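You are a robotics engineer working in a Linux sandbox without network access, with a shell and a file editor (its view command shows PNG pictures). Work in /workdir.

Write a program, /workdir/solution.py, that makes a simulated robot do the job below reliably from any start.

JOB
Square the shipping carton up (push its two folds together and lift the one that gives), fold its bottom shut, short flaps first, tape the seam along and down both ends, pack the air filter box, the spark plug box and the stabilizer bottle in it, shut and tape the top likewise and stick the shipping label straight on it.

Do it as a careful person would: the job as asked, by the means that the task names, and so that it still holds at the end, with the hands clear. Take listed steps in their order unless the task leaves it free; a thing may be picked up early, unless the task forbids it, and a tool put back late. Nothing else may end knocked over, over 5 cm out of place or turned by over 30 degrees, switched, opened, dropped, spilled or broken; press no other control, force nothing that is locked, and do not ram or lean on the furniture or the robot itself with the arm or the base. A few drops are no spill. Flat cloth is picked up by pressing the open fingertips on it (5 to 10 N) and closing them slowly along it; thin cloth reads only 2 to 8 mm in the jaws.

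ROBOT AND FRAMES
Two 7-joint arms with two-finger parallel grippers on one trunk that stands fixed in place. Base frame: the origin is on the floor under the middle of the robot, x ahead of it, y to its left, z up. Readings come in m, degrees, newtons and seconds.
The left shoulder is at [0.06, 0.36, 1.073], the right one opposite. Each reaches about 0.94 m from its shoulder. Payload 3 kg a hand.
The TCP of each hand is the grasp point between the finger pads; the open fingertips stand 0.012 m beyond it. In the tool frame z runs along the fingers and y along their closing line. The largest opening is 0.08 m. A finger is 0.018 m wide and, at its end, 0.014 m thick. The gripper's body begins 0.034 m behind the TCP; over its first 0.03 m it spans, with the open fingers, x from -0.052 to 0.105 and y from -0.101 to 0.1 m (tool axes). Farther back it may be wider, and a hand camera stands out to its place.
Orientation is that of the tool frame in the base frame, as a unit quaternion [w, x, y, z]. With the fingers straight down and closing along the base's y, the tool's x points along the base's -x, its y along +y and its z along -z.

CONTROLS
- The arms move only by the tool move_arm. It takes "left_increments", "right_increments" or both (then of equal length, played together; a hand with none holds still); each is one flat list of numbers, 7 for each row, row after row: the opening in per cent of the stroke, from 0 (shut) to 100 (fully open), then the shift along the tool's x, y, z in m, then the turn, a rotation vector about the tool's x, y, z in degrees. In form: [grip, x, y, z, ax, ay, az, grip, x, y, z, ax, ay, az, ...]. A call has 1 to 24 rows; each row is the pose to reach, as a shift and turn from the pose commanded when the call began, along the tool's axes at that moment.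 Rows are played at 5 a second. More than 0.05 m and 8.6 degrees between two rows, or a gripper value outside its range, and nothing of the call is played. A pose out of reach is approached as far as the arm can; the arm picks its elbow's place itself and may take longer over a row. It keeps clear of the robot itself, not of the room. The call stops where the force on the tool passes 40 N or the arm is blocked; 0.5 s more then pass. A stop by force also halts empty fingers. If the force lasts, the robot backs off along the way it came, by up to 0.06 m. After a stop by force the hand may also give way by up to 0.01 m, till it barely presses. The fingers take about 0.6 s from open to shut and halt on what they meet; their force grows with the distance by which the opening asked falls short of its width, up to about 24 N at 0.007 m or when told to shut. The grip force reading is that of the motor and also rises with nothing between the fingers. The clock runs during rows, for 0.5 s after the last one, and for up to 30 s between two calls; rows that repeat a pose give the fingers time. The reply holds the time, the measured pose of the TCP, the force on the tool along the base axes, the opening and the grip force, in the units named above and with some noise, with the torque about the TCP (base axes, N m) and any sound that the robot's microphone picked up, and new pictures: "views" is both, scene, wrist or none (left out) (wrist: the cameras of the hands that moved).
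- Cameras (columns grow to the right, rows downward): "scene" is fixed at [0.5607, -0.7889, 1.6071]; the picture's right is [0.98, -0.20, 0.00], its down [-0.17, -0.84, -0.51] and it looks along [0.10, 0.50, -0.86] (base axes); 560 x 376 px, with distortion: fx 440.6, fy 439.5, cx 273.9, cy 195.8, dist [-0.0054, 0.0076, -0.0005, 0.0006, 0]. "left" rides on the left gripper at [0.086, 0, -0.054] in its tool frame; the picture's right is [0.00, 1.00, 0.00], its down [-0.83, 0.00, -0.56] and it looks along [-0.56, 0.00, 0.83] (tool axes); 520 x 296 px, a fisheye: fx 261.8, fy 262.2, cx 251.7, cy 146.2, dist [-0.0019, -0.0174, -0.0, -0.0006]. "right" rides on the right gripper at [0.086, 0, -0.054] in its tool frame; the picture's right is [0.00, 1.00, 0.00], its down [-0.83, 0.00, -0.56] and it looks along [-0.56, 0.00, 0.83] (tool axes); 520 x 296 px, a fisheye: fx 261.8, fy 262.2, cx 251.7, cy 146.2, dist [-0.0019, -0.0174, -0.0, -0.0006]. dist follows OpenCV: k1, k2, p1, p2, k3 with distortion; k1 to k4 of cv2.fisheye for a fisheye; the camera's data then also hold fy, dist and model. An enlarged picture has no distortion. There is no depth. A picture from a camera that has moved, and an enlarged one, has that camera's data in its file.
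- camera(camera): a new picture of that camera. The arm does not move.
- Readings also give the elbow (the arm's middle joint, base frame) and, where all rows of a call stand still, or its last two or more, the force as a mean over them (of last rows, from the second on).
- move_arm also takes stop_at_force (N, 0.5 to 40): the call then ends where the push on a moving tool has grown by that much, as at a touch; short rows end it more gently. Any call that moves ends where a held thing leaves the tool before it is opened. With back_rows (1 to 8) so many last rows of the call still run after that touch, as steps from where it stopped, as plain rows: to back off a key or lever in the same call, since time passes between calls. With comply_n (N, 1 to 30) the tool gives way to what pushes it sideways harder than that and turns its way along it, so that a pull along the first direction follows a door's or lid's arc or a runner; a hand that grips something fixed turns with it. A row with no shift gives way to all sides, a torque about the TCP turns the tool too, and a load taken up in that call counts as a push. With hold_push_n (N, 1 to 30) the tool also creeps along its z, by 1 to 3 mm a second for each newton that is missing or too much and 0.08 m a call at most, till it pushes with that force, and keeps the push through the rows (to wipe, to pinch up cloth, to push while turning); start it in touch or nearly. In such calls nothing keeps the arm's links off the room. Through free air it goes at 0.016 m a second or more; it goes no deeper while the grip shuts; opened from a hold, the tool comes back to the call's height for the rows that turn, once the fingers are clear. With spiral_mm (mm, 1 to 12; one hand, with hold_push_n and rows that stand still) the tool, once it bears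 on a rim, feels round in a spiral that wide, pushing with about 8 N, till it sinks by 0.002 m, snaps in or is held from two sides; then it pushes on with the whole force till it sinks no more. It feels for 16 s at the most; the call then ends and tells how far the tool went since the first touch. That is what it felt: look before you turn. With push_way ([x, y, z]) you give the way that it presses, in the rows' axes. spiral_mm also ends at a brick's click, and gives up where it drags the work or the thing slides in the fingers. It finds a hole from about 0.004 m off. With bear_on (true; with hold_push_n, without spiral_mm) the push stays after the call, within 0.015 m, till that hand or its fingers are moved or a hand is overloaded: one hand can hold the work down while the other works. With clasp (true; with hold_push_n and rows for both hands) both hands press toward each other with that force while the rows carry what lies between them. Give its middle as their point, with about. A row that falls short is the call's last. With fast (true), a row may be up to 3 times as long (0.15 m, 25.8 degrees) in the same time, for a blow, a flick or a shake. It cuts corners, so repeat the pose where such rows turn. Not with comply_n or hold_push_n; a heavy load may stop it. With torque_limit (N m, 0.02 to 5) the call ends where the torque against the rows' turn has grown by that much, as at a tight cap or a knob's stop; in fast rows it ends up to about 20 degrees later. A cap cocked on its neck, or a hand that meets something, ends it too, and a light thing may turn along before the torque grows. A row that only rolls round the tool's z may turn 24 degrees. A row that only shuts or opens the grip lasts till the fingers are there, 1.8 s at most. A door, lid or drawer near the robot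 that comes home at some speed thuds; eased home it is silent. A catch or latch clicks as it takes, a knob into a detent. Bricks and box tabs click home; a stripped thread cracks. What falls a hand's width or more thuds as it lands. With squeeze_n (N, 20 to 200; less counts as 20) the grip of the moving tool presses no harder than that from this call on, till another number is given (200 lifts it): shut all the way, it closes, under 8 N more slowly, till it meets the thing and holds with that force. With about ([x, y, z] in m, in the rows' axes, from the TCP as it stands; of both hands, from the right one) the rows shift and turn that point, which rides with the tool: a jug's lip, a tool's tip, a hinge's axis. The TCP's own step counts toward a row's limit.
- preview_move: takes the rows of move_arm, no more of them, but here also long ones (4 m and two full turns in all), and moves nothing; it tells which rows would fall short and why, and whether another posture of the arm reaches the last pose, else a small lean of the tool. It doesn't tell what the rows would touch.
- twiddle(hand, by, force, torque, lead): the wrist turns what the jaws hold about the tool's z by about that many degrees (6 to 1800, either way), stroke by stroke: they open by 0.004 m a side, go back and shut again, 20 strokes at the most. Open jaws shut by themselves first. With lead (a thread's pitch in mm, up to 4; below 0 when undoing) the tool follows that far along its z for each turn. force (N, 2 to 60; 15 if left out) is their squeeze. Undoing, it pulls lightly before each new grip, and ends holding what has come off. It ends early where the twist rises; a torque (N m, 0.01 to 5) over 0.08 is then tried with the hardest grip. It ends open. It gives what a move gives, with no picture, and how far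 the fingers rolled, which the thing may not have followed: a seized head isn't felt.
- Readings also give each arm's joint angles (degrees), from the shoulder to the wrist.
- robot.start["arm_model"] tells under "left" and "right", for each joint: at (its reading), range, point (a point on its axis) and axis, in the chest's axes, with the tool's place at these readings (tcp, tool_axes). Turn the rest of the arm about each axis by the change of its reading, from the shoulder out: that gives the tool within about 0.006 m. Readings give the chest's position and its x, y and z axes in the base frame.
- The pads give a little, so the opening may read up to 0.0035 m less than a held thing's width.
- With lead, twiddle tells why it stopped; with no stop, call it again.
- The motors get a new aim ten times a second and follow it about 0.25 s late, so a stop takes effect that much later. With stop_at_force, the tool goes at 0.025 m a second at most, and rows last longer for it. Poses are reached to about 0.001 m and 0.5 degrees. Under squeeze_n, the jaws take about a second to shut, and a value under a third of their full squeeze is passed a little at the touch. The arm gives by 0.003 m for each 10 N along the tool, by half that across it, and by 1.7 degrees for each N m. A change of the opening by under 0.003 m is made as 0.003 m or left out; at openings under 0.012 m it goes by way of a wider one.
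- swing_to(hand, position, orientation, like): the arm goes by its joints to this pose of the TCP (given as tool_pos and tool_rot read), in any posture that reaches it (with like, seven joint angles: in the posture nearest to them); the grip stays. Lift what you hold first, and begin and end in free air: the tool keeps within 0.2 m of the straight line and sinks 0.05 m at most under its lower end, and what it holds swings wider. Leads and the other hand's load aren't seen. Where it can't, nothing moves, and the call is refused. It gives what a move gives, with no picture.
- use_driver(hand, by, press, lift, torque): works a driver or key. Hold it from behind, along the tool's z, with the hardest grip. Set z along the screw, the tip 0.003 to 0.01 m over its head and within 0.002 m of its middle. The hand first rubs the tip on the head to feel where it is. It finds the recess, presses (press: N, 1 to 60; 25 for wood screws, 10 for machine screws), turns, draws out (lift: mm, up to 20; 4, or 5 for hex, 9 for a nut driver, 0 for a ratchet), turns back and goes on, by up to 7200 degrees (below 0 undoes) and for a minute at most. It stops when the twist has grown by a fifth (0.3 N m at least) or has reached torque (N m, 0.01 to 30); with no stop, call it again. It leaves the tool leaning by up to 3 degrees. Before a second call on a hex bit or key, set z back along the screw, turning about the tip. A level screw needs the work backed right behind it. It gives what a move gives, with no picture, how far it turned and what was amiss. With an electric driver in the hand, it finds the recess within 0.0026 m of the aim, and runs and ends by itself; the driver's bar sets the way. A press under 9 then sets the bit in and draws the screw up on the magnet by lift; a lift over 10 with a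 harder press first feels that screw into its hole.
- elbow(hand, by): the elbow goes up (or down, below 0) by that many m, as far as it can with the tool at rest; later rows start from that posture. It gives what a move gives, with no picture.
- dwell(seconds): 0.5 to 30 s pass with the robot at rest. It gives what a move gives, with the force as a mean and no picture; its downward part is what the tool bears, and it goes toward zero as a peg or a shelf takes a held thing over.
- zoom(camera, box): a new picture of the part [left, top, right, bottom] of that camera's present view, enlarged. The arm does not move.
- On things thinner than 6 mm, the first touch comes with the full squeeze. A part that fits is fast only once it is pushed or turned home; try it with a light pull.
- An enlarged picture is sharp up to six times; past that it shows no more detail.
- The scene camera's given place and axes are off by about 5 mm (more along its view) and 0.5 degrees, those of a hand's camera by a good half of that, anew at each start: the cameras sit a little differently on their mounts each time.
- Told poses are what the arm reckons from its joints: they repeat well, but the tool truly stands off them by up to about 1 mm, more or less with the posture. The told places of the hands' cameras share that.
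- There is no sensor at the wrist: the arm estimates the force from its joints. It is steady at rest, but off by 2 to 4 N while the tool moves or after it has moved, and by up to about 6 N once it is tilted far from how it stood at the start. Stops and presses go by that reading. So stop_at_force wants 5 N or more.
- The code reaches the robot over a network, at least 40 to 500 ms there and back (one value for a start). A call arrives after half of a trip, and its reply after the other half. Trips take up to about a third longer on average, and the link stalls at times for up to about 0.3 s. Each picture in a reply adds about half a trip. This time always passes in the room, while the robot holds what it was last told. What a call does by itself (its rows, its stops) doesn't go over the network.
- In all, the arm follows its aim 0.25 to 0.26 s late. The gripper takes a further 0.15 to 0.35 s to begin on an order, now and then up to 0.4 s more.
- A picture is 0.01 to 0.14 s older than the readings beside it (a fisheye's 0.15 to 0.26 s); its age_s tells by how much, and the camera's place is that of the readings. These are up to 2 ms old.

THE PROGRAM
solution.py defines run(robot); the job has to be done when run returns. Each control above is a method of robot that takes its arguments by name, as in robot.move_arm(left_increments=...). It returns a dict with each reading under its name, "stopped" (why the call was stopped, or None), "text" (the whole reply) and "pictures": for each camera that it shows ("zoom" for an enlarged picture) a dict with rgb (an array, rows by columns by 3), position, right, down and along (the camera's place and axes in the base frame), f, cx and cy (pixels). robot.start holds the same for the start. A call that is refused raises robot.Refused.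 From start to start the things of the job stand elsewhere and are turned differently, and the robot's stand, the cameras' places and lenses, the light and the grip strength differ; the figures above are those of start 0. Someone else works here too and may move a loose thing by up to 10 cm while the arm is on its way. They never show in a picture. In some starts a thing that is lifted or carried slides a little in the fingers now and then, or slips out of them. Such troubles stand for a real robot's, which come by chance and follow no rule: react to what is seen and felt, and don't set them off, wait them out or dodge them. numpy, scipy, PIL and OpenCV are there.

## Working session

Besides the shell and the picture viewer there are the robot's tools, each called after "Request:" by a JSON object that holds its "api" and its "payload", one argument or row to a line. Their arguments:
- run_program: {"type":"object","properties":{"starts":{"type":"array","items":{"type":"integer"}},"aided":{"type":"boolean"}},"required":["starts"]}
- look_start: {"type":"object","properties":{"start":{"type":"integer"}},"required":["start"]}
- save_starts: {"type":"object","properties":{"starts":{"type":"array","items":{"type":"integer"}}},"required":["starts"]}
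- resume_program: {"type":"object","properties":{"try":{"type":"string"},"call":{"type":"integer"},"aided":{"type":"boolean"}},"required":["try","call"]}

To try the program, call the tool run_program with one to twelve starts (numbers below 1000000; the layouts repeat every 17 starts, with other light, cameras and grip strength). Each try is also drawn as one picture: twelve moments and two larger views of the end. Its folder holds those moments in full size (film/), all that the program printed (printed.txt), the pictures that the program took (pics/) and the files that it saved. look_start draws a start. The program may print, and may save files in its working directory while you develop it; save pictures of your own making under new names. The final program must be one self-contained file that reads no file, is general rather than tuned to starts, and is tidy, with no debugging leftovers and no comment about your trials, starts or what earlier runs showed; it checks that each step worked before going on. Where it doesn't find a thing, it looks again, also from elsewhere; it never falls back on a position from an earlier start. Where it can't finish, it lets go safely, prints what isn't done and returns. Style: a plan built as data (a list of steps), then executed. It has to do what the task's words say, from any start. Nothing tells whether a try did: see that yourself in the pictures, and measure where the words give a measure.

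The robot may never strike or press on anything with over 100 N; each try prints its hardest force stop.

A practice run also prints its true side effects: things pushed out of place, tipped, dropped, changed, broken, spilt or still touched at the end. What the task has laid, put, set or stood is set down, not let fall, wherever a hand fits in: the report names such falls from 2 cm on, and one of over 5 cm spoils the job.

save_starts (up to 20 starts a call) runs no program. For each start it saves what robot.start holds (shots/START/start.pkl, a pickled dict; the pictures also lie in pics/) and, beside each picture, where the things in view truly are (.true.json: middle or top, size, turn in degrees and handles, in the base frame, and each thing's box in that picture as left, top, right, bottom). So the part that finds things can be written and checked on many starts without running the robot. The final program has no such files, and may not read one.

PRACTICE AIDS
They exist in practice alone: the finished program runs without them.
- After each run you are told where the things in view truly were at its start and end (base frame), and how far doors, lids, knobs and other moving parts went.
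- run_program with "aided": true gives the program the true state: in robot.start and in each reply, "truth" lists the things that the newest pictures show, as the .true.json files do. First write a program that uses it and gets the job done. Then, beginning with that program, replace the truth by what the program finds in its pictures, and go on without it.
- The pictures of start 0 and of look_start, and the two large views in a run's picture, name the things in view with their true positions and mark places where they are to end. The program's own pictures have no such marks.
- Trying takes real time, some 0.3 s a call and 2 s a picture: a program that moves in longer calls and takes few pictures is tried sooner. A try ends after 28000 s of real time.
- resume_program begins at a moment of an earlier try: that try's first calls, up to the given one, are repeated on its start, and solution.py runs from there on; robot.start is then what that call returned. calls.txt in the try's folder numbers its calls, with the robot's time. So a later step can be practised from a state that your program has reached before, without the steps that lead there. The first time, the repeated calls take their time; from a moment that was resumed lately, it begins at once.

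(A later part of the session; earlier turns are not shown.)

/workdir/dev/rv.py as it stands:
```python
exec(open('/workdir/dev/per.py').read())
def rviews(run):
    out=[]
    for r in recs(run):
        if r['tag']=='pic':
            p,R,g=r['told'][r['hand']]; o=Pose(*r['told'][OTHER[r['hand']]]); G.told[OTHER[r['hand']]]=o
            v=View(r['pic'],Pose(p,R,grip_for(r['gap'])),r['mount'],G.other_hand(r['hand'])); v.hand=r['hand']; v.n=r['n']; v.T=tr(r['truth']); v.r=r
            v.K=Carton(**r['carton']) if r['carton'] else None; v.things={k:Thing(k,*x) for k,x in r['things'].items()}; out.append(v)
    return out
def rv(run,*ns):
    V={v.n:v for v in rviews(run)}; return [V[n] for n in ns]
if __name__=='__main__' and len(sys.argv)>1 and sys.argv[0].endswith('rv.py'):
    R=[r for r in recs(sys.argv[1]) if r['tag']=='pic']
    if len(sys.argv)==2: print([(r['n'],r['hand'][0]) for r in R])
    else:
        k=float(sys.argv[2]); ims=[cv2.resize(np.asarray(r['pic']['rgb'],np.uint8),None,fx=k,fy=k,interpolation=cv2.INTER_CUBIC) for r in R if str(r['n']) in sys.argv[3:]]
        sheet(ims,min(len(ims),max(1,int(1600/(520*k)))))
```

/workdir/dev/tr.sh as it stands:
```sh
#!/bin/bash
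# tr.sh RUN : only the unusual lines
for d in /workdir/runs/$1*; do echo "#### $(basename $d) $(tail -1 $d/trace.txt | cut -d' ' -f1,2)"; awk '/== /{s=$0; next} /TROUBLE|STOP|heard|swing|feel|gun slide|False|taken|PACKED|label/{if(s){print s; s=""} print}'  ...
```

Request:
{"api": "run_program", "payload": {
  "starts": [36,37,38,39,40,41,42,43]
}}

```text
start 36: the program ran to its end; ended at 1286 s after 456 calls; force stops 0; side effects: none; picture: runs/093_start36/film.png
truly, at the start (base frame, m): shipping carton middle [0.741, -0.221, 0.742], turned -87.0 degrees; air filter box middle [0.671, 0.218, 0.756], turned -23.0 degrees; shipping carton inside top [0.696, -0.223, 0.818], turned -87.0 degrees; spark plug box middle [0.742, -0.015, 0.753], turned -103.0 degrees; stabilizer bottle middle [0.62, -0.055, 0.779], turned -74.0 degrees; shipping label middle [0.84, 0.063, 0.815], turned -73.0 degrees; shipping carton left bottom flap middle [0.654, -0.19, 0.748], turned to 0.0 degrees (shut 90.0, open 0.0); shipping carton front bottom flap middle [0.652, -0.225, 0.742], turned to 0.0 degrees (shut 90.0, open 0.0); shipping carton back bottom flap middle [0.659, -0.375, 0.751], turned to 0.0 degrees (shut 90.0, open 0.0); shipping carton left wall middle [0.739, -0.186, 0.748], turned to 2.0 degrees (shut 90.0, open 0.0); shipping carton right bottom flap middle [0.664, -0.41, 0.744], turned to -0.0 degrees (shut 90.0, open 0.0); label feeder middle [0.865, 0.07, 0.777], turned -73.0 degrees
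truly, at the end (base frame, m): shipping carton middle [0.581, -0.129, 0.792], turned 15.0 degrees; shipping label middle [0.59, -0.169, 0.845], turned -75.0 degrees
truly, parts that move: shipping carton left bottom flap turns from 90 (shut) to 0 (open) degrees: 0 at the start, 0 to 141 on the way, 89.7 at the end; shipping carton front bottom flap turns from 90 (shut) to 0 (open) degrees: 0 at the start, -1.7 to 90.3 on the way, 90 at the end; shipping carton back bottom flap turns from 90 (shut) to 0 (open) degrees: 0 at the start, -1.5 to 90.3 on the way, 90 at the end; shipping carton left wall turns from 90 (shut) to 0 (open) degrees: 2 at the start, 2 to 134.9 on the way, 89.9 at the end; shipping carton right bottom flap turns from 90 (shut) to 0 (open) degrees: -0 at the start, -0 to 140.1 on the way, 89.7 at the end; shipping carton back wall turns from 90 (shut) to 0 (open) degrees: 178 at the start, 45.1 to 178 on the way, 90.1 at the end; shipping carton back top flap turns from 90 (shut) to 0 (open) degrees: 0 at the start, -86.2 to 90.3 on the way, 90.2 at the end; shipping carton left top flap turns from 90 (shut) to 0 (open) degrees: 0 at the start, -84.9 to 140.8 on the way, 90 at the end
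Done.

start 37: the program ran to its end; ended at 1128 s after 441 calls; force stops 0; side effects: none; picture: runs/093_start37/film.png
truly, at the start (base frame, m): shipping carton middle [0.76, -0.18, 0.742], turned -90.0 degrees; air filter box middle [0.668, 0.095, 0.756], turned -101.0 degrees; shipping carton inside top [0.715, -0.18, 0.818], turned -90.0 degrees; spark plug box middle [0.765, 0.059, 0.753], turned 130.0 degrees; stabilizer bottle middle [0.778, 0.201, 0.779], turned 17.0 degrees; shipping label middle [0.9, 0.075, 0.815], turned -90.0 degrees; shipping carton back bottom flap middle [0.671, -0.33, 0.751], turned to 0.0 degrees (shut 90.0, open 0.0); shipping carton front bottom flap middle [0.671, -0.18, 0.742], turned to 0.0 degrees (shut 90.0, open 0.0); shipping carton left bottom flap middle [0.675, -0.145, 0.748], turned to 0.0 degrees (shut 90.0, open 0.0); shipping carton right bottom flap middle [0.675, -0.365, 0.744], turned to -0.0 degrees (shut 90.0, open 0.0); shipping carton back wall middle [0.76, -0.33, 0.751], turned to 178.0 degrees (shut 90.0, open 0.0); shipping carton left wall middle [0.76, -0.145, 0.748], turned to 2.0 degrees (shut 90.0, open 0.0); shipping carton right wall middle [0.76, -0.366, 0.744], turned to 2.0 degrees (shut 90.0, open 0.0); shipping carton left top flap middle [0.845, -0.145, 0.748], turned to 0.0 degrees (shut 90.0, open 0.0); shipping carton back top flap middle [0.849, -0.33, 0.751], turned to 0.0 degrees (shut 90.0, open 0.0); shipping carton front top flap middle [0.849, -0.18, 0.742], turned to 0.0 degrees (shut 90.0, open 0.0)
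truly, at the end (base frame, m): shipping carton middle [0.684, -0.089, 0.792], turned 0.0 degrees; shipping label middle [0.683, -0.129, 0.845], turned -90.0 degrees
truly, parts that move: shipping carton back bottom flap turns from 90 (shut) to 0 (open) degrees: 0 at the start, 0 to 90.3 on the way, 90 at the end; shipping carton front bottom flap turns from 90 (shut) to 0 (open) degrees: 0 at the start, -1 to 90.3 on the way, 90 at the end; shipping carton left bottom flap turns from 90 (shut) to 0 (open) degrees: 0 at the start, 0 to 141.2 on the way, 89.7 at the end; shipping carton right bottom flap turns from 90 (shut) to 0 (open) degrees: -0 at the start, -0 to 141.2 on the way, 89.7 at the end; shipping carton back wall turns from 90 (shut) to 0 (open) degrees: 178 at the start, 45 to 178 on the way, 90.8 at the end; shipping carton left wall turns from 90 (shut) to 0 (open) degrees: 2 at the start, 2 to 135 on the way, 89.2 at the end; shipping carton right wall turns from 90 (shut) to 0 (open) degrees: 2 at the start, 2 to 135 on the way, 89.2 at the end; shipping carton left top flap turns from 90 (shut) to 0 (open) degrees: 0 at the start, -84.3 to 141.2 on the way, 90 at the end
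Done.

start 38: the program ran to its end; ended at 1293 s after 484 calls; force stops 0; side effects: none; picture: runs/093_start38/film.png
truly, at the start (base frame, m): shipping carton middle [0.713, -0.357, 0.742], turned -77.0 degrees; air filter box middle [0.696, -0.135, 0.756], turned 172.0 degrees; shipping carton inside top [0.669, -0.367, 0.818], turned -77.0 degrees; spark plug box middle [0.712, 0.063, 0.753], turned 16.0 degrees; stabilizer bottle middle [0.631, -0.031, 0.779], turned -91.0 degrees; shipping label middle [0.829, -0.072, 0.815], turned -114.0 degrees; shipping carton left bottom flap middle [0.622, -0.342, 0.748], turned to 0.0 degrees (shut 90.0, open 0.0); shipping carton front bottom flap middle [0.626, -0.377, 0.742], turned to 0.0 degrees (shut 90.0, open 0.0); shipping carton back bottom flap middle [0.66, -0.523, 0.751], turned to 0.0 degrees (shut 90.0, open 0.0); shipping carton left wall middle [0.705, -0.323, 0.748], turned to 2.0 degrees (shut 90.0, open 0.0); shipping carton right bottom flap middle [0.671, -0.556, 0.744], turned to -0.0 degrees (shut 90.0, open 0.0); shipping carton back wall middle [0.746, -0.503, 0.751], turned to 178.0 degrees (shut 90.0, open 0.0); shipping carton left top flap middle [0.787, -0.303, 0.748], turned to 0.0 degrees (shut 90.0, open 0.0); shipping carton right wall middle [0.754, -0.537, 0.744], turned to 2.0 degrees (shut 90.0, open 0.0); shipping carton front top flap middle [0.799, -0.337, 0.742], turned to 0.0 degrees (shut 90.0, open 0.0); shipping carton back top flap middle [0.833, -0.483, 0.751], turned to 0.0 degrees (shut 90.0, open 0.0)
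truly, at the end (base frame, m): shipping carton middle [0.652, -0.173, 0.792], turned 5.0 degrees; shipping label middle [0.656, -0.217, 0.845], turned -86.0 degrees; pawl block middle [0.69, 0.415, 0.748], turned -90.0 degrees
truly, parts that move: shipping carton left bottom flap turns from 90 (shut) to 0 (open) degrees: 0 at the start, 0 to 141.1 on the way, 89.7 at the end; shipping carton front bottom flap turns from 90 (shut) to 0 (open) degrees: 0 at the start, -1.9 to 90.3 on the way, 90 at the end; shipping carton back bottom flap turns from 90 (shut) to 0 (open) degrees: 0 at the start, -1.5 to 90.3 on the way, 90 at the end; shipping carton left wall turns from 90 (shut) to 0 (open) degrees: 2 at the start, 2 to 134.7 on the way, 89.7 at the end; shipping carton right bottom flap turns from 90 (shut) to 0 (open) degrees: -0 at the start, -0 to 142.7 on the way, 89.7 at the end; shipping carton back wall turns from 90 (shut) to 0 (open) degrees: 178 at the start, 45.3 to 178 on the way, 90.3 at the end; shipping carton left top flap turns from 90 (shut) to 0 (open) degrees: 0 at the start, -84 to 141.2 on the way, 90 at the end; shipping carton right wall turns from 90 (shut) to 0 (open) degrees: 2 at the start, 2 to 134.7 on the way, 89.7 at the end
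Trouble with 'lay the flat carton straight': could not lay the flat carton straight
Done.

start 39: the program ran to its end; ended at 1209 s after 476 calls; force stops 0; side effects: none; picture: runs/093_start39/film.png
truly, at the start (base frame, m): shipping carton middle [0.759, -0.254, 0.742], turned -94.0 degrees; air filter box middle [0.601, 0.07, 0.756], turned 82.0 degrees; shipping carton inside top [0.715, -0.25, 0.818], turned -94.0 degrees; spark plug box middle [0.604, -0.158, 0.753], turned -117.0 degrees; stabilizer bottle middle [0.753, 0.154, 0.779], turned 19.0 degrees; shipping label middle [0.748, 0.011, 0.815], turned -66.0 degrees; label feeder middle [0.772, 0.021, 0.777], turned -66.0 degrees; shipping carton back bottom flap middle [0.659, -0.396, 0.751], turned to 0.0 degrees (shut 90.0, open 0.0); shipping carton front bottom flap middle [0.671, -0.247, 0.742], turned to 0.0 degrees (shut 90.0, open 0.0); shipping carton right bottom flap middle [0.66, -0.432, 0.744], turned to -0.0 degrees (shut 90.0, open 0.0); shipping carton left bottom flap middle [0.677, -0.212, 0.748], turned to 0.0 degrees (shut 90.0, open 0.0); shipping carton back wall middle [0.748, -0.403, 0.751], turned to 178.0 degrees (shut 90.0, open 0.0); shipping carton right wall middle [0.745, -0.438, 0.744], turned to 2.0 degrees (shut 90.0, open 0.0); shipping carton left wall middle [0.762, -0.219, 0.748], turned to 2.0 degrees (shut 90.0, open 0.0); shipping carton back top flap middle [0.836, -0.41, 0.751], turned to 0.0 degrees (shut 90.0, open 0.0)
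truly, at the end (base frame, m): shipping carton middle [0.604, -0.184, 0.792], turned 8.0 degrees; shipping label middle [0.607, -0.225, 0.845], turned -82.0 degrees; pawl block middle [0.69, 0.515, 0.748], turned -90.0 degrees; shipping carton left top flap middle [0.542, -0.27, 0.839], turned to 90.0 degrees (shut 90.0, open 0.0); shipping carton back top flap middle [0.621, -0.299, 0.843], turned to 90.2 degrees (shut 90.0, open 0.0)
truly, parts that move: shipping carton back bottom flap turns from 90 (shut) to 0 (open) degrees: 0 at the start, -0.2 to 90.3 on the way, 90 at the end; shipping carton front bottom flap turns from 90 (shut) to 0 (open) degrees: 0 at the start, -1.1 to 90.3 on the way, 90 at the end; shipping carton right bottom flap turns from 90 (shut) to 0 (open) degrees: -0 at the start, -0 to 143.2 on the way, 89.7 at the end; shipping carton left bottom flap turns from 90 (shut) to 0 (open) degrees: 0 at the start, 0 to 140.9 on the way, 89.7 at the end; shipping carton back wall turns from 90 (shut) to 0 (open) degrees: 178 at the start, 45 to 178 on the way, 90.3 at the end; shipping carton right wall turns from 90 (shut) to 0 (open) degrees: 2 at the start, 2 to 135 on the way, 89.7 at the end; shipping carton left wall turns from 90 (shut) to 0 (open) degrees: 2 at the start, 2 to 135 on the way, 89.7 at the end; shipping carton back top flap turns from 90 (shut) to 0 (open) degrees: 0 at the start, -87.5 to 90.3 on the way, 90.2 at the end
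Trouble with 'pack the air filter box': the air filter box is not where it was
Done.

start 40: the program ran to its end; ended at 1271 s after 524 calls; force stops 0; side effects: none; picture: runs/093_start40/film.png
truly, at the start (base frame, m): shipping carton middle [0.748, -0.185, 0.742], turned -98.0 degrees; air filter box middle [0.638, 0.186, 0.756], turned 140.0 degrees; shipping carton inside top [0.704, -0.179, 0.818], turned -98.0 degrees; spark plug box middle [0.739, 0.068, 0.753], turned -42.0 degrees; stabilizer bottle middle [0.746, 0.226, 0.779], turned 20.0 degrees; shipping label middle [0.85, 0.075, 0.815], turned -90.0 degrees; shipping carton back bottom flap middle [0.639, -0.322, 0.751], turned to 0.0 degrees (shut 90.0, open 0.0); shipping carton right bottom flap middle [0.638, -0.357, 0.744], turned to -0.0 degrees (shut 90.0, open 0.0); shipping carton front bottom flap middle [0.66, -0.173, 0.742], turned to 0.0 degrees (shut 90.0, open 0.0); shipping carton left bottom flap middle [0.669, -0.139, 0.748], turned to 0.0 degrees (shut 90.0, open 0.0); shipping carton back wall middle [0.727, -0.334, 0.751], turned to 178.0 degrees (shut 90.0, open 0.0); shipping carton right wall middle [0.722, -0.369, 0.744], turned to 2.0 degrees (shut 90.0, open 0.0); shipping carton left wall middle [0.753, -0.151, 0.748], turned to 2.0 degrees (shut 90.0, open 0.0); label feeder middle [0.876, 0.075, 0.777], turned -90.0 degrees; shipping carton back top flap middle [0.815, -0.346, 0.751], turned to 0.0 degrees (shut 90.0, open 0.0)
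truly, at the end (base frame, m): shipping carton middle [0.652, -0.231, 0.866], turned -5.0 degrees; air filter box middle [0.638, 0.186, 0.756], turned 140.0 degrees; spark plug box middle [0.739, 0.068, 0.753], turned -42.0 degrees; stabilizer bottle middle [0.746, 0.226, 0.779], turned 20.0 degrees; shipping label middle [0.85, 0.075, 0.815], turned -90.0 degrees; shipping carton back bottom flap middle [0.665, -0.108, 0.94], turned to 53.0 degrees (shut 90.0, open 0.0); shipping carton left bottom flap middle [0.586, -0.148, 0.915], turned to 87.7 degrees (shut 90.0, open 0.0); shipping carton back wall middle [0.667, -0.078, 0.866], turned to 90.7 degrees (shut 90.0, open 0.0); shipping carton left wall middle [0.548, -0.145, 0.866], turned to 89.3 degrees (shut 90.0, open 0.0); shipping carton back top flap middle [0.667, -0.079, 0.778], turned to 1.4 degrees (shut 90.0, open 0.0); shipping carton left top flap middle [0.548, -0.145, 0.782], turned to -0.0 degrees (shut 90.0, open 0.0); shipping carton front bottom flap middle [0.655, -0.2, 0.94], turned to 52.9 degrees (shut 90.0, open 0.0); shipping carton right bottom flap middle [0.733, -0.16, 0.915], turned to 87.7 degrees (shut 90.0, open 0.0)
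truly, parts that move: shipping carton back bottom flap turns from 90 (shut) to 0 (open) degrees: 0 at the start, 0 to 90.3 on the way, 53 at the end; shipping carton right bottom flap turns from 90 (shut) to 0 (open) degrees: -0 at the start, -0 to 143.7 on the way, 87.7 at the end; shipping carton front bottom flap turns from 90 (shut) to 0 (open) degrees: 0 at the start, -0.2 to 90.2 on the way, 52.9 at the end; shipping carton left bottom flap turns from 90 (shut) to 0 (open) degrees: 0 at the start, 0 to 140.6 on the way, 87.7 at the end; shipping carton back wall turns from 90 (shut) to 0 (open) degrees: 178 at the start, 45 to 178 on the way, 90.7 at the end; shipping carton right wall turns from 90 (shut) to 0 (open) degrees: 2 at the start, 2 to 135 on the way, 89.3 at the end; shipping carton left wall turns from 90 (shut) to 0 (open) degrees: 2 at the start, 2 to 135 on the way, 89.3 at the end; shipping carton back top flap turns from 90 (shut) to 0 (open) degrees: 0 at the start, 0 to 1.6 on the way, 1.4 at the end
Trouble with 'tape the bottom seam': the right arm stopped short (stopped in row 6 (right hand): the held thing left the tool; the commanded pose is now the measured one)
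Trouble with 'tape the bottom seam': there is no room to get at the tape gun
Trouble with 'tape the bottom seam': there is no room to get at the tape gun
Trouble with 'tape the bottom seam': there is no room to get at the tape gun
Trouble with 'tape the bottom seam': there is no room to get at the tape gun
Not done: tape the bottom seam; tip it on one end; stand it on its bottom; spread the short top flaps; turn the carton for packing; spread the long top flaps; pack the air filter box; pack the spark plug box; pack the stabilizer bottle; raise the long top flaps; turn the carton to fold the short top flaps; fold the short top flaps in; turn the carton to fold the long top flaps; fold the long top flaps over them; tape the top seam; lay the label on the top; press the label down; put the tape gun back; take the hands away

start 41: the program ran to its end; ended at 1298 s after 496 calls; force stops 0; side effects: none; picture: runs/093_start41/film.png
truly, at the start (base frame, m): shipping carton middle [0.756, -0.314, 0.742], turned -94.0 degrees; air filter box middle [0.677, -0.052, 0.756], turned -168.0 degrees; shipping carton inside top [0.711, -0.31, 0.818], turned -94.0 degrees; spark plug box middle [0.717, -0.132, 0.753], turned -174.0 degrees; stabilizer bottle middle [0.655, 0.087, 0.779], turned 89.0 degrees; shipping label middle [0.876, -0.012, 0.815], turned -94.0 degrees; shipping carton front bottom flap middle [0.667, -0.307, 0.742], turned to 0.0 degrees (shut 90.0, open 0.0); shipping carton back bottom flap middle [0.656, -0.457, 0.751], turned to 0.0 degrees (shut 90.0, open 0.0); shipping carton left bottom flap middle [0.674, -0.272, 0.748], turned to 0.0 degrees (shut 90.0, open 0.0); shipping carton right bottom flap middle [0.658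, -0.492, 0.744], turned to -0.0 degrees (shut 90.0, open 0.0); shipping carton left wall middle [0.758, -0.279, 0.748], turned to 2.0 degrees (shut 90.0, open 0.0); shipping carton back wall middle [0.745, -0.463, 0.751], turned to 178.0 degrees (shut 90.0, open 0.0)
truly, at the end (base frame, m): shipping carton middle [0.651, -0.176, 0.792], turned 5.0 degrees; shipping label middle [0.654, -0.218, 0.845], turned -85.0 degrees; pawl block middle [0.69, 0.465, 0.748], turned -90.0 degrees; red tape gun middle [0.72, -0.647, 0.769], turned 7.0 degrees
truly, parts that move: shipping carton front bottom flap turns from 90 (shut) to 0 (open) degrees: 0 at the start, -1.7 to 90.3 on the way, 90 at the end; shipping carton back bottom flap turns from 90 (shut) to 0 (open) degrees: 0 at the start, -0.4 to 90.3 on the way, 90 at the end; shipping carton left bottom flap turns from 90 (shut) to 0 (open) degrees: 0 at the start, 0 to 137.4 on the way, 89.7 at the end; shipping carton right bottom flap turns from 90 (shut) to 0 (open) degrees: -0 at the start, -0 to 142.7 on the way, 89.7 at the end; shipping carton left wall turns from 90 (shut) to 0 (open) degrees: 2 at the start, 2 to 135 on the way, 89.8 at the end; shipping carton back wall turns from 90 (shut) to 0 (open) degrees: 178 at the start, 45 to 178 on the way, 90.2 at the end; shipping carton left top flap turns from 90 (shut) to 0 (open) degrees: 0 at the start, -83.2 to 140 on the way, 90 at the end; shipping carton front top flap turns from 90 (shut) to 0 (open) degrees: 0 at the start, -86.4 to 90.3 on the way, 90.3 at the end
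Trouble with 'pack the stabilizer bottle': the stabilizer bottle is not between the jaws
Done.

start 42: the program ran to its end; ended at 1123 s after 446 calls; force stops 0; side effects: none; picture: runs/093_start42/film.png
truly, at the start (base frame, m): shipping carton middle [0.682, -0.176, 0.742], turned -83.0 degrees; air filter box middle [0.781, 0.136, 0.756], turned 147.0 degrees; shipping carton inside top [0.638, -0.182, 0.818], turned -83.0 degrees; spark plug box middle [0.687, 0.017, 0.753], turned -120.0 degrees; stabilizer bottle middle [0.896, 0.199, 0.779], turned -169.0 degrees; shipping label middle [0.902, 0.042, 0.815], turned -87.0 degrees; shipping carton back bottom flap middle [0.612, -0.336, 0.751], turned to 0.0 degrees (shut 90.0, open 0.0); shipping carton front bottom flap middle [0.594, -0.187, 0.742], turned to 0.0 degrees (shut 90.0, open 0.0); shipping carton right bottom flap middle [0.62, -0.37, 0.744], turned to -0.0 degrees (shut 90.0, open 0.0); shipping carton left bottom flap middle [0.594, -0.152, 0.748], turned to 0.0 degrees (shut 90.0, open 0.0); shipping carton back wall middle [0.7, -0.325, 0.751], turned to 178.0 degrees (shut 90.0, open 0.0); shipping carton left wall middle [0.678, -0.141, 0.748], turned to 2.0 degrees (shut 90.0, open 0.0); shipping carton back top flap middle [0.788, -0.314, 0.751], turned to 0.0 degrees (shut 90.0, open 0.0); shipping carton front top flap middle [0.77, -0.166, 0.742], turned to 0.0 degrees (shut 90.0, open 0.0); shipping carton left top flap middle [0.762, -0.131, 0.748], turned to 0.0 degrees (shut 90.0, open 0.0); red tape gun middle [0.783, -0.565, 0.769], turned 33.0 degrees
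truly, at the end (base frame, m): shipping carton middle [0.653, -0.147, 0.792], turned 3.0 degrees; shipping label middle [0.654, -0.187, 0.845], turned -87.0 degrees
truly, parts that move: shipping carton back bottom flap turns from 90 (shut) to 0 (open) degrees: 0 at the start, 0 to 90.3 on the way, 90 at the end; shipping carton front bottom flap turns from 90 (shut) to 0 (open) degrees: 0 at the start, -0.5 to 90.3 on the way, 90 at the end; shipping carton right bottom flap turns from 90 (shut) to 0 (open) degrees: -0 at the start, -0 to 142.7 on the way, 89.7 at the end; shipping carton left bottom flap turns from 90 (shut) to 0 (open) degrees: 0 at the start, 0 to 144 on the way, 89.7 at the end; shipping carton back wall turns from 90 (shut) to 0 (open) degrees: 178 at the start, 45 to 178 on the way, 90.8 at the end; shipping carton left wall turns from 90 (shut) to 0 (open) degrees: 2 at the start, 2 to 135 on the way, 89.2 at the end; shipping carton back top flap turns from 90 (shut) to 0 (open) degrees: 0 at the start, -87.4 to 90.3 on the way, 90.2 at the end; shipping carton front top flap turns from 90 (shut) to 0 (open) degrees: 0 at the start, -86.9 to 90.3 on the way, 90.3 at the end
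Done.

start 43: the program ran to its end; ended at 1247 s after 489 calls; force stops 0; side effects: none; picture: runs/093_start43/film.png
truly, at the start (base frame, m): shipping carton middle [0.694, -0.316, 0.742], turned -73.0 degrees; air filter box middle [0.688, -0.075, 0.756], turned 94.0 degrees; shipping carton inside top [0.652, -0.33, 0.818], turned -73.0 degrees; spark plug box middle [0.92, -0.175, 0.753], turned -134.0 degrees; stabilizer bottle middle [0.676, 0.045, 0.779], turned -7.0 degrees; shipping label middle [0.79, 0.017, 0.815], turned -82.0 degrees; shipping carton back bottom flap middle [0.654, -0.486, 0.751], turned to 0.0 degrees (shut 90.0, open 0.0); shipping carton front bottom flap middle [0.609, -0.343, 0.742], turned to 0.0 degrees (shut 90.0, open 0.0); shipping carton left bottom flap middle [0.603, -0.308, 0.748], turned to 0.0 degrees (shut 90.0, open 0.0); label feeder middle [0.816, 0.021, 0.777], turned -82.0 degrees; shipping carton back wall middle [0.739, -0.459, 0.751], turned to 178.0 degrees (shut 90.0, open 0.0); shipping carton left wall middle [0.684, -0.283, 0.748], turned to 2.0 degrees (shut 90.0, open 0.0)
truly, at the end (base frame, m): shipping carton middle [0.624, -0.138, 0.792], turned 14.0 degrees; shipping label middle [0.632, -0.177, 0.845], turned -76.0 degrees
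truly, parts that move: shipping carton back bottom flap turns from 90 (shut) to 0 (open) degrees: 0 at the start, 0 to 90.3 on the way, 90 at the end; shipping carton front bottom flap turns from 90 (shut) to 0 (open) degrees: 0 at the start, -0.4 to 90.3 on the way, 90 at the end; shipping carton left bottom flap turns from 90 (shut) to 0 (open) degrees: 0 at the start, 0 to 137.7 on the way, 89.7 at the end; shipping carton back wall turns from 90 (shut) to 0 (open) degrees: 178 at the start, 45.1 to 178 on the way, 90.1 at the end; shipping carton left wall turns from 90 (shut) to 0 (open) degrees: 2 at the start, 2 to 134.9 on the way, 89.9 at the end; shipping carton left top flap turns from 90 (shut) to 0 (open) degrees: 0 at the start, -82.6 to 140.5 on the way, 90 at the end; shipping carton front top flap turns from 90 (shut) to 0 (open) degrees: 0 at the start, -85.6 to 90.3 on the way, 90.3 at the end; shipping carton back top flap turns from 90 (shut) to 0 (open) degrees: 0 at the start, -87.7 to 90.3 on the way, 90.2 at the end
Trouble with 'tape the top seam': the right arm stopped short (stopped in row 19 (right hand): the held thing left the tool; the commanded pose is now the measured one)
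Done.
```

```bash
cd /workdir && dev/tr.sh 093 150 | grep -v "feel\|taken\|PACKED\|heard: snap\|gun slide\|sought label\|== 2[34]\|== 1[456]" | head -70; awk '/== 8 /{f=1} f' runs/093_start40/log.txt | cut -c1-190 | head -40
```

```text
#### 093_start36 456 1285.7
[0 0s] == 0 look the table over
[16 39s] == 1 clear a place to work
[41 134s] == 2 lay the flat carton straight
[48 158s] swing left [ 31. 3. 5. 123. 7. 44. -28.] -> [ 27. 3. 9. 123. 6. 44. -28.]
[123 386s] == 8 tape the bottom seam
[173 518s] swing left [ 25. -4. 5. 112. 7. 61. -32.] -> [ 17. -4. 13. 112. 8. 62. -33.]
[215 628s] == 12 turn the carton for packing
[227 663s] swing right [-12. -14. 0. 133. 13. 58. -78.] -> [-13. -14. 1. 133. 14. 59. -79.]
[318 889s] == 18 turn the carton to fold the short top flaps
[331 931s] swing right [ -8. -17. -0. 136. 13. 58. -75.] -> [ -7. -17. -1. 136. 13. 58. -75.]
[346 980s] == 20 turn the carton to fold the long top flaps
[358 1015s] swing right [-13. -12. 0. 131. 13. 59. -79.] -> [-13. -12. 0. 130. 14. 59. -79.]
[360 1015s] == 21 fold the long top flaps over them
[371 1055s] swing left [ 31. 3. 5. 114. 6. 51. -27.] -> [ 36. 4. -0. 114. 6. 52. -28.]
[373 1055s] == 22 tape the top seam
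[422 1182s] swing left [ 31. 4. 5. 114. 6. 51. -27.] -> [ 30. 4. 5. 114. 6. 51. -28.]
#### 093_start37 441 1128.1
[0 0s] == 0 look the table over
[16 35s] == 1 clear a place to work
[110 312s] == 8 tape the bottom seam
[158 430s] swing left [ 27. 3. 4. 104. 6. 63. -32.] -> [ 27. 3. 4. 104. 6. 63. -32.]
[201 532s] == 12 turn the carton for packing
[213 564s] swing right [ -6. -9. 0. 127. 13. 57. -73.] -> [ -6. -9. -0. 127. 13. 58. -72.]
[293 744s] == 17 raise the long top flaps
[304 776s] swing left [ 26. 3. 4. 115. 7. 52. -34.] -> [ 28. 3. 2. 115. 8. 52. -34.]
[306 776s] == 18 turn the carton to fold the short top flaps
[318 809s] swing right [-11. -11. 0. 129. 13. 58. -78.] -> [-11. -11. 0. 129. 13. 59. -78.]
[333 854s] == 20 turn the carton to fold the long top flaps
[345 887s] swing right [ -6. -9. 0. 127. 13. 57. -73.] -> [ -7. -9. 1. 127. 13. 58. -73.]
[359 921s] == 22 tape the top seam
[407 1038s] swing left [ 26. 4. 4. 114. 7. 52. -34.] -> [ 20. 4. 10. 114. 7. 52. -33.]
[427 1091s] swing left [ 26. 4. 4. 114. 7. 52. -34.] -> [ 29. 4. 1. 114. 8. 52. -34.]
#### 093_start38 483 1292.8
[0 0s] == 0 look the table over
[16 38s] == 1 clear a place to work
[55 155s] == 2 lay the flat carton straight
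[64 180s] TROUBLE could not lay the flat carton straight
[149 428s] == 8 tape the bottom seam
[199 555s] swing left [ 36. 7. 6. 99. 3. 63. -19.] -> [ 34. 7. 8. 99. 3. 63. -19.]
[231 634s] == 11 spread the short top flaps
[240 661s] swing left [ 34. 4. 6. 114. 5. 51. -23.] -> [ 29. 4. 10. 114. 4. 52. -23.]
[331 884s] == 18 turn the carton to fold the short top flaps
[343 917s] swing right [-18. -12. 0. 130. 14. 60. -84.] -> [-18. -12. 1. 130. 14. 60. -84.]
[371 994s] == 21 fold the long top flaps over them
[382 1032s] swing left [ 33. 5. 6. 112. 5. 51. -24.] -> [ 34. 5. 5. 112. 5. 51. -24.]
[384 1032s] == 22 tape the top seam
[436 1162s] swing left [ 33. 5. 6. 112. 5. 51. -24.] -> [ 31. 5. 8. 112. 5. 51. -24.]
[452 1206s] TROUBLE swing_to was refused: it found no way there; nothing moved
[453 1209s] swing left [ 86. 25. -40. 100. -55. 38. -174.] -> [ 84. 25. -37. 99. -56. 39. -173.]
[470 1261s] == 25 put the tape gun back
#### 093_start39 476 1208.9
[0 0s] == 0 look the table over
[16 35s] == 1 clear a place to work
[114 338s] == 8 tape the bottom seam
[165 457s] swing left [ 32. 5. 5. 102. 5. 62. -24.] -> [ 32. 5. 6. 102. 4. 63. -24.]
[207 554s] == 12 turn the carton for packing
[219 586s] swing right [-13. -12. 0. 131. 13. 59. -79.] -> [-12. -12. -0. 131. 13. 59. -79.]
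[247 646s] confirm False 0.12 moved[0. 0. 0.] air filter box c[0.6136 0.071 0.756 ] yaw36
[247 646s] TROUBLE the air filter box is not where it was
[259 677s] swing left [ 31. 3. 5. 114. 6. 51. -27.] -> [ 29. 4. 7. 114. 5. 51. -27.]
[342 861s] == 18 turn the carton to fold the short top flaps
[353 890s] swing right [-22. -14. 0. 132. 14. 61. -88.] -> [-20. -14. -1. 132. 13. 61. -88.]
[368 935s] == 20 turn the carton to fold the long top flaps
[379 966s] swing right [-19. -13. 0. 131. 14. 60. -86.] -> [-20. -13. 0. 131. 14. 60. -86.]
[393 999s] == 22 tape the top seam
#### 093_start40 524 1270.0
[0 0s] == 0 look the table over
[98 328s] == 8 tape the bottom seam
[109 362s] ** heard: thud
[98 328s] == 8 tape the bottom seam  cpu45
[98 328s]    take right tape gun
[100 335s]    confirm True 1.54 moved[-0.1  0.3  0. ] tape gun c[ 0.739  -0.6006  0.769 ] yaw11
[104 344s]    taken gap 22.1 35.3
[108 358s]    gun slide [0. 0. 0.] turn [0.  0.5 0. ] None
[109 362s]    ** heard: thud
[109 362s]    STOP stopped in row 6 (right hand): the held thing left the tool; the commanded pose is now the measured one [array([3., 1., 6.]), array([1., 1., 3.])]
[109 362s]    TROUBLE the right arm stopped short (stopped in row 6 (right hand): the held thing left the tool; the commanded pose is now the measured one)
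[109 362s]    recover
[150 452s]    TROUBLE the tape gun is not to be seen
[191 540s]    TROUBLE the tape gun is not to be seen
[191 540s]    look [0.57] 0.57 1 c[ 0.6595 -0.1545  0.8665] a[ 1.   -0.08  0.  ] yaw-4.8 u[0. 0. 1.] skew89 fl[88. 83. 52. 67.] 
[191 540s]    TROUBLE there is no room to get at the tape gun
[191 540s]    recover
[231 628s]    TROUBLE the tape gun is not to be seen
[234 642s]    swing right [ -5. -19.  -0. 126.  12.  68. -69.] -> [ -4. -19.  -1. 126.  12.  68. -69.]
[273 722s]    TROUBLE the tape gun is not to be seen
[273 722s]    look [0.59] 0.59 1 c[ 0.6587 -0.1542  0.8665] a[ 1.   -0.09  0.  ] yaw-5.0 u[0. 0. 1.] skew88 fl[85. 85. 52. 54.] 
[273 722s]    TROUBLE there is no room to get at the tape gun
[273 722s]    recover
[316 816s]    TROUBLE the tape gun is not to be seen
[357 904s]    TROUBLE the tape gun is not to be seen
[357 904s]    look [0.6] 0.6 1 c[ 0.6585 -0.1542  0.8665] a[ 1.   -0.09  0.  ] yaw-5.0 u[0. 0. 1.] skew88 fl[85. 84. 53. 54.] 
[357 904s]    TROUBLE there is no room to get at the tape gun
[357 904s]    recover
[398 997s]    TROUBLE the tape gun is not to be seen
[401 1008s]    swing right [ -5. -19.  -0. 126.  12.  68. -69.] -> [ -4. -19.  -1. 126.  12.  68. -69.]
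[440 1088s]    TROUBLE the tape gun is not to be seen
[440 1088s]    look [0.6] 0.6 1 c[ 0.6587 -0.1546  0.8665] a[ 1.   -0.08  0.  ] yaw-4.9 u[0. 0. 1.] skew88 fl[85. 86. 53. 54.] 
[440 1088s]    TROUBLE there is no room to get at the tape gun
[440 1088s]    recover
[482 1179s]    TROUBLE the tape gun is not to be seen
[485 1190s]    swing left [ 25.  -7.   5. 115.   7.  61. -33.] -> [ 24.  -7.   6. 115.   8.  61. -33.]
[524 1270s]    TROUBLE the tape gun is not to be seen
[524 1270s]    look [0.6] 0.6 1 c[ 0.6583 -0.1539  0.8665] a[ 1.   -0.09  0.  ] yaw-5.0 u[0. 0. 1.] skew88 fl[85. 85. 53. 54.] 
```

View /workdir/runs/093_start40/film.png

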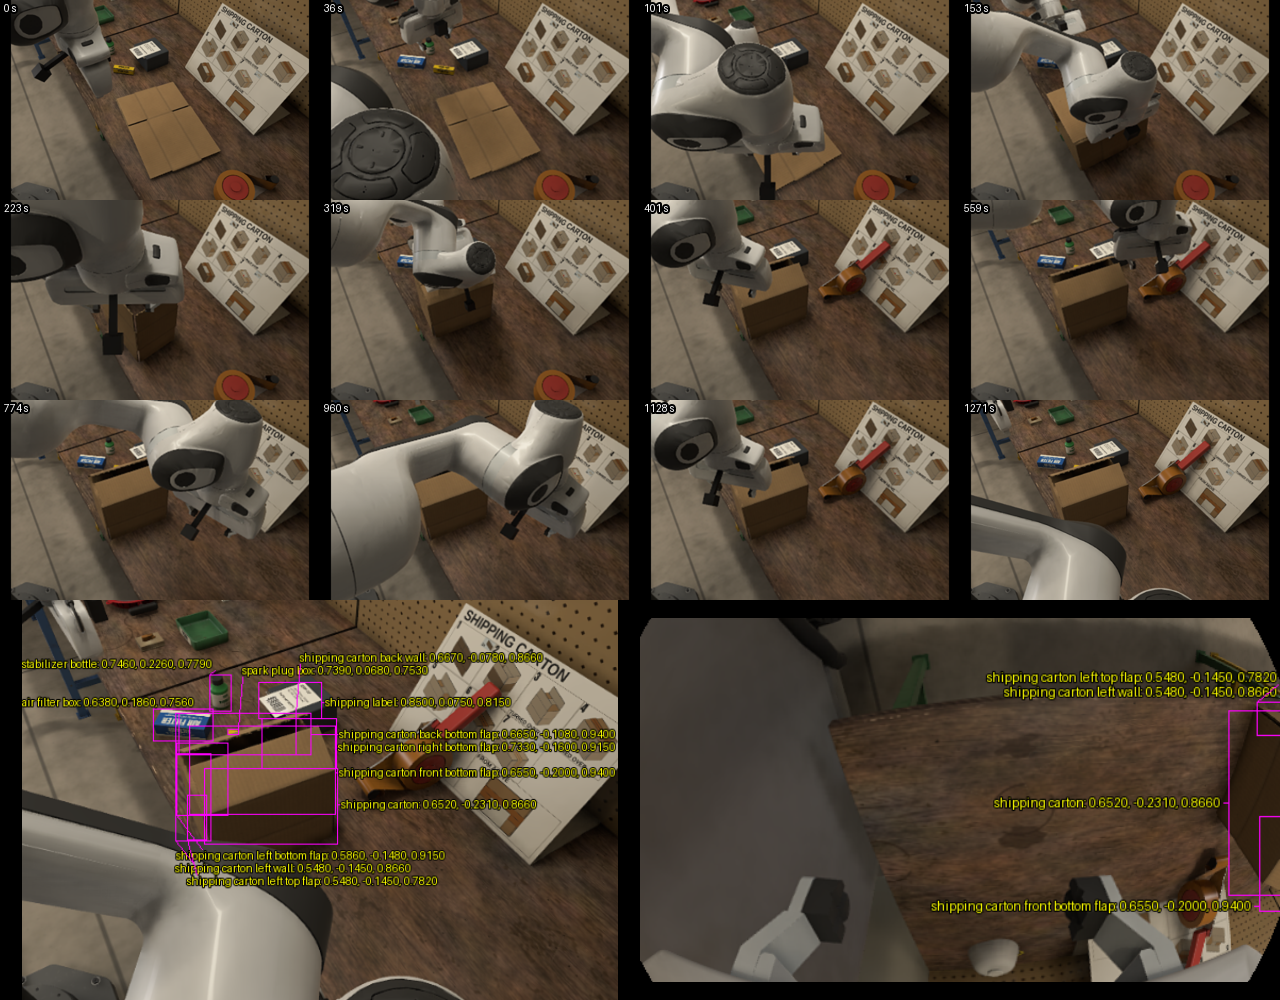

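```bash
cd /workdir && for d in runs/0[6-9]*_start*; do [ -f $d/log.txt ] || continue; awk -v d=$(basename $d) '/== /{st=$4} /take (right|left)/{what=$5" "$6} /taken gap/{t0=$2} /STOP.*held thing left/{print d, "step",st, what, "taken",t0,"slip",$1,$2; n=substr($1,2); system("grep \"^" n " \" runs/" d "/trace.txt | cut -d\"|\" -f3 | cut -c1-30")}' $d/log.txt; done 2>/dev/null | paste - - | cut -c1-150; python3 dev/rv.py 093_start40
```

```text
075_start0 step 8 tape gun taken 387s] slip [161 437s]	 r [ 0.7216 -0.7171  1.0156] F
075_start9 step 1 air filter taken  slip [23 81s]	 r [ 0.6883 -0.0741  0.8339] F
075_start9 step 8 tape gun taken 611s] slip [248 621s]	 r [ 0.8174 -0.6132  0.8998] F
077_start0 step   taken  slip [136 440s]	 r [ 0.7217 -0.7161  1.0022] F
082_start11 step 8 tape gun taken 538s] slip [270 630s]	 r [ 0.806  -0.669   0.7993] F
082_start11 step 14 air filter taken 855s] slip [374 856s]	 r [0.6337 0.0735 0.9596] F[0 
082_start11 step 16 stabilizer bottle taken 978s] slip [430 980s]	 r [0.7296 0.0754 0.9991] F[1 
082_start6 step 15 spark plug taken 688s] slip [255 754s]	 r [ 0.5349 -0.4256  1.0911] F
084_start12 step 8 tape gun taken 112s] slip [133 370s]	 r [ 0.7535 -0.6805  0.8252] F
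084_start12 step 16 stabilizer bottle taken 748s] slip [313 777s]	 r [0.6614 0.1009 0.8654] F[ 0
084_start13 step 1 air filter taken 83s] slip [24 85s]	 r [ 0.4203 -0.6204  1.0799] F
084_start16 step 8 tape gun taken 526s] slip [202 538s]	 r [ 0.6722 -0.658   1.0782] F
087_start16 step drop tape gun taken 743s] slip [273 748s]	 r [ 0.7748 -0.3272  1.0358] F
088_start0 step 1 spark plug taken  slip [22 78s]	 r [ 0.8141 -0.211   0.8199] F
088_start0 step 16 stabilizer bottle taken 727s] slip [293 755s]	 r [0.683  0.0949 0.8738] F[-2
088_start24 step 1 spark plug taken 112s] slip [39 120s]	 r [ 0.7396 -0.0371  0.8589] F
088_start24 step 1 spark plug taken 164s] slip [58 166s]	 r [ 0.6255 -0.6048  1.0444] F
088_start29 step 8 tape gun taken 421s] slip [139 432s]	 r [ 0.763  -0.6239  0.8953] F
088_start33 step 22 tape gun taken 759s] slip [390 953s]	 r [ 0.7012 -0.6706  0.8324] F
093_start40 step 8 tape gun taken 344s] slip [109 362s]	 r [ 0.8202 -0.1727  1.0666] F
093_start43 step 22 tape gun taken 1014s] slip [430 1103s]	 r [ 0.8165 -0.6734  0.8723] F
[(3, 'r'), (5, 'r'), (7, 'r'), (9, 'r'), (12, 'l'), (14, 'l'), (16, 'l'), (23, 'l'), (24, 'r'), (46, 'l'), (47, 'r'), (62, 'l'), (63, 'r'), (74, 'l'), (75, 'r'), (86, 'l'), (87, 'r'), (97, 'l'), (98, 'r'), (100, 'r'), (108, 'l'), (116, 'r'), (118, 'r'), (120, 'r'), (122, 'r'), (124, 'r'), (126, 'r'), (128, 'r'), (130, 'r'), (132, 'l'), (134, 'l'), (136, 'r'), (138, 'r'), (140, 'l'), (142, 'l'), (144, 'r'), (146, 'r'), (148, 'r'), (150, 'r'), (153, 'l'), (154, 'r'), (156, 'r'), (158, 'r'), (160, 'r'), (162, 'r'), (165, 'r'), (167, 'r'), (169, 'r'), (171, 'r'), (173, 'l'), (175, 'l'), (177, 'r'), (179, 'r'), (181, 'l'), (183, 'l'), (185, 'r'), (187, 'r'), (189, 'r'), (191, 'r'), (197, 'r'), (199, 'r'), (201, 'r'), (203, 'r'), (205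, 'r'), (207, 'r'), (209, 'r'), (211, 'r'), (213, 'l'), (215, 'l'), (217, 'r'), (219, 'r'), (221, 'l'), (223, 'l'), (225, 'r'), (227, 'r'), (229, 'r'), (231, 'r'), (235, 'l'), (236, 'r'), (238, 'r'), (240, 'r'), (242, 'r'), (244, 'r'), (247, 'r'), (249, 'r'), (251, 'r'), (253, 'r'), (255, 'l'), (257, 'l'), (259, 'r'), (261, 'r'), (263, 'l'), (265, 'l'), (267, 'r'), (269, 'r'), (271, 'r'), (273, 'r'), (280, 'r'), (282, 'r'), (284, 'r'), (286, 'r'), (290, 'r'), (292, 'r'), (294, 'r'), (296, 'r'), (298, 'l'), (300, 'l'), (302, 'r'), (304, 'r'), (306, 'l'), (308, 'l'), (310, 'r'), (312, 'r'), (314, 'r'), (316, 'r'), (319, 'l'), (320, 'r'), (322, 'r'), (324, 'r'), (326, 'r'), (328, 'r'), (331, 'r'), (333, 'r'), (335, 'r'), (337, 'r'), (339, 'l'), (341, 'l'), (343, 'r'), (345, 'r'), (347, 'l'), (349, 'l'), (351, 'r'), (353, 'r'), (355, 'r'), (357, 'r'), (363, 'r'), (365, 'r'), (367, 'r'), (369, 'r'), (372, 'r'), (374, 'r'), (376, 'r'), (378, 'r'), (380, 'l'), (382, 'l'), (384, 'r'), (386, 'r'), (388, 'l'), (390, 'l'), (392, 'r'), (394, 'r'), (396, 'r'), (398, 'r'), (402, 'l'), (403, 'r'), (405, 'r'), (407, 'r'), (409, 'r'), (411, 'r'), (414, 'r'), (416, 'r'), (418, 'r'), (420, 'r'), (422, 'l'), (424, 'l'), (426, 'r'), (428, 'r'), (430, 'l'), (432, 'l'), (434, 'r'), (436, 'r'), (438, 'r'), (440, 'r'), (446, 'r'), (449, 'r'), (451, 'r'), (453, 'r'), (455, 'r'), (457, 'r'), (459, 'r'), (461, 'r'), (463, 'l'), (465, 'l'), (467, 'r'), (469, 'r'), (471, 'l'), (473, 'l'), (475, 'r'), (478, 'r'), (480, 'r'), (482, 'r'), (486, 'l'), (487, 'r'), (489, 'r'), (491, 'r'), (493, 'r'), (495, 'r'), (498, 'r'), (500, 'r'), (502, 'r'), (504, 'r'), (506, 'l'), (508, 'l'), (510, 'r'), (512, 'r'), (514, 'l'), (516, 'l'), (518, 'r'), (520, 'r'), (522, 'r'), (524, 'r')]
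```

```bash
cd /workdir && python3 dev/rv.py 093_start40 1 116 118 120 122 128 130 132 134 154
```

```text
(no output)
```

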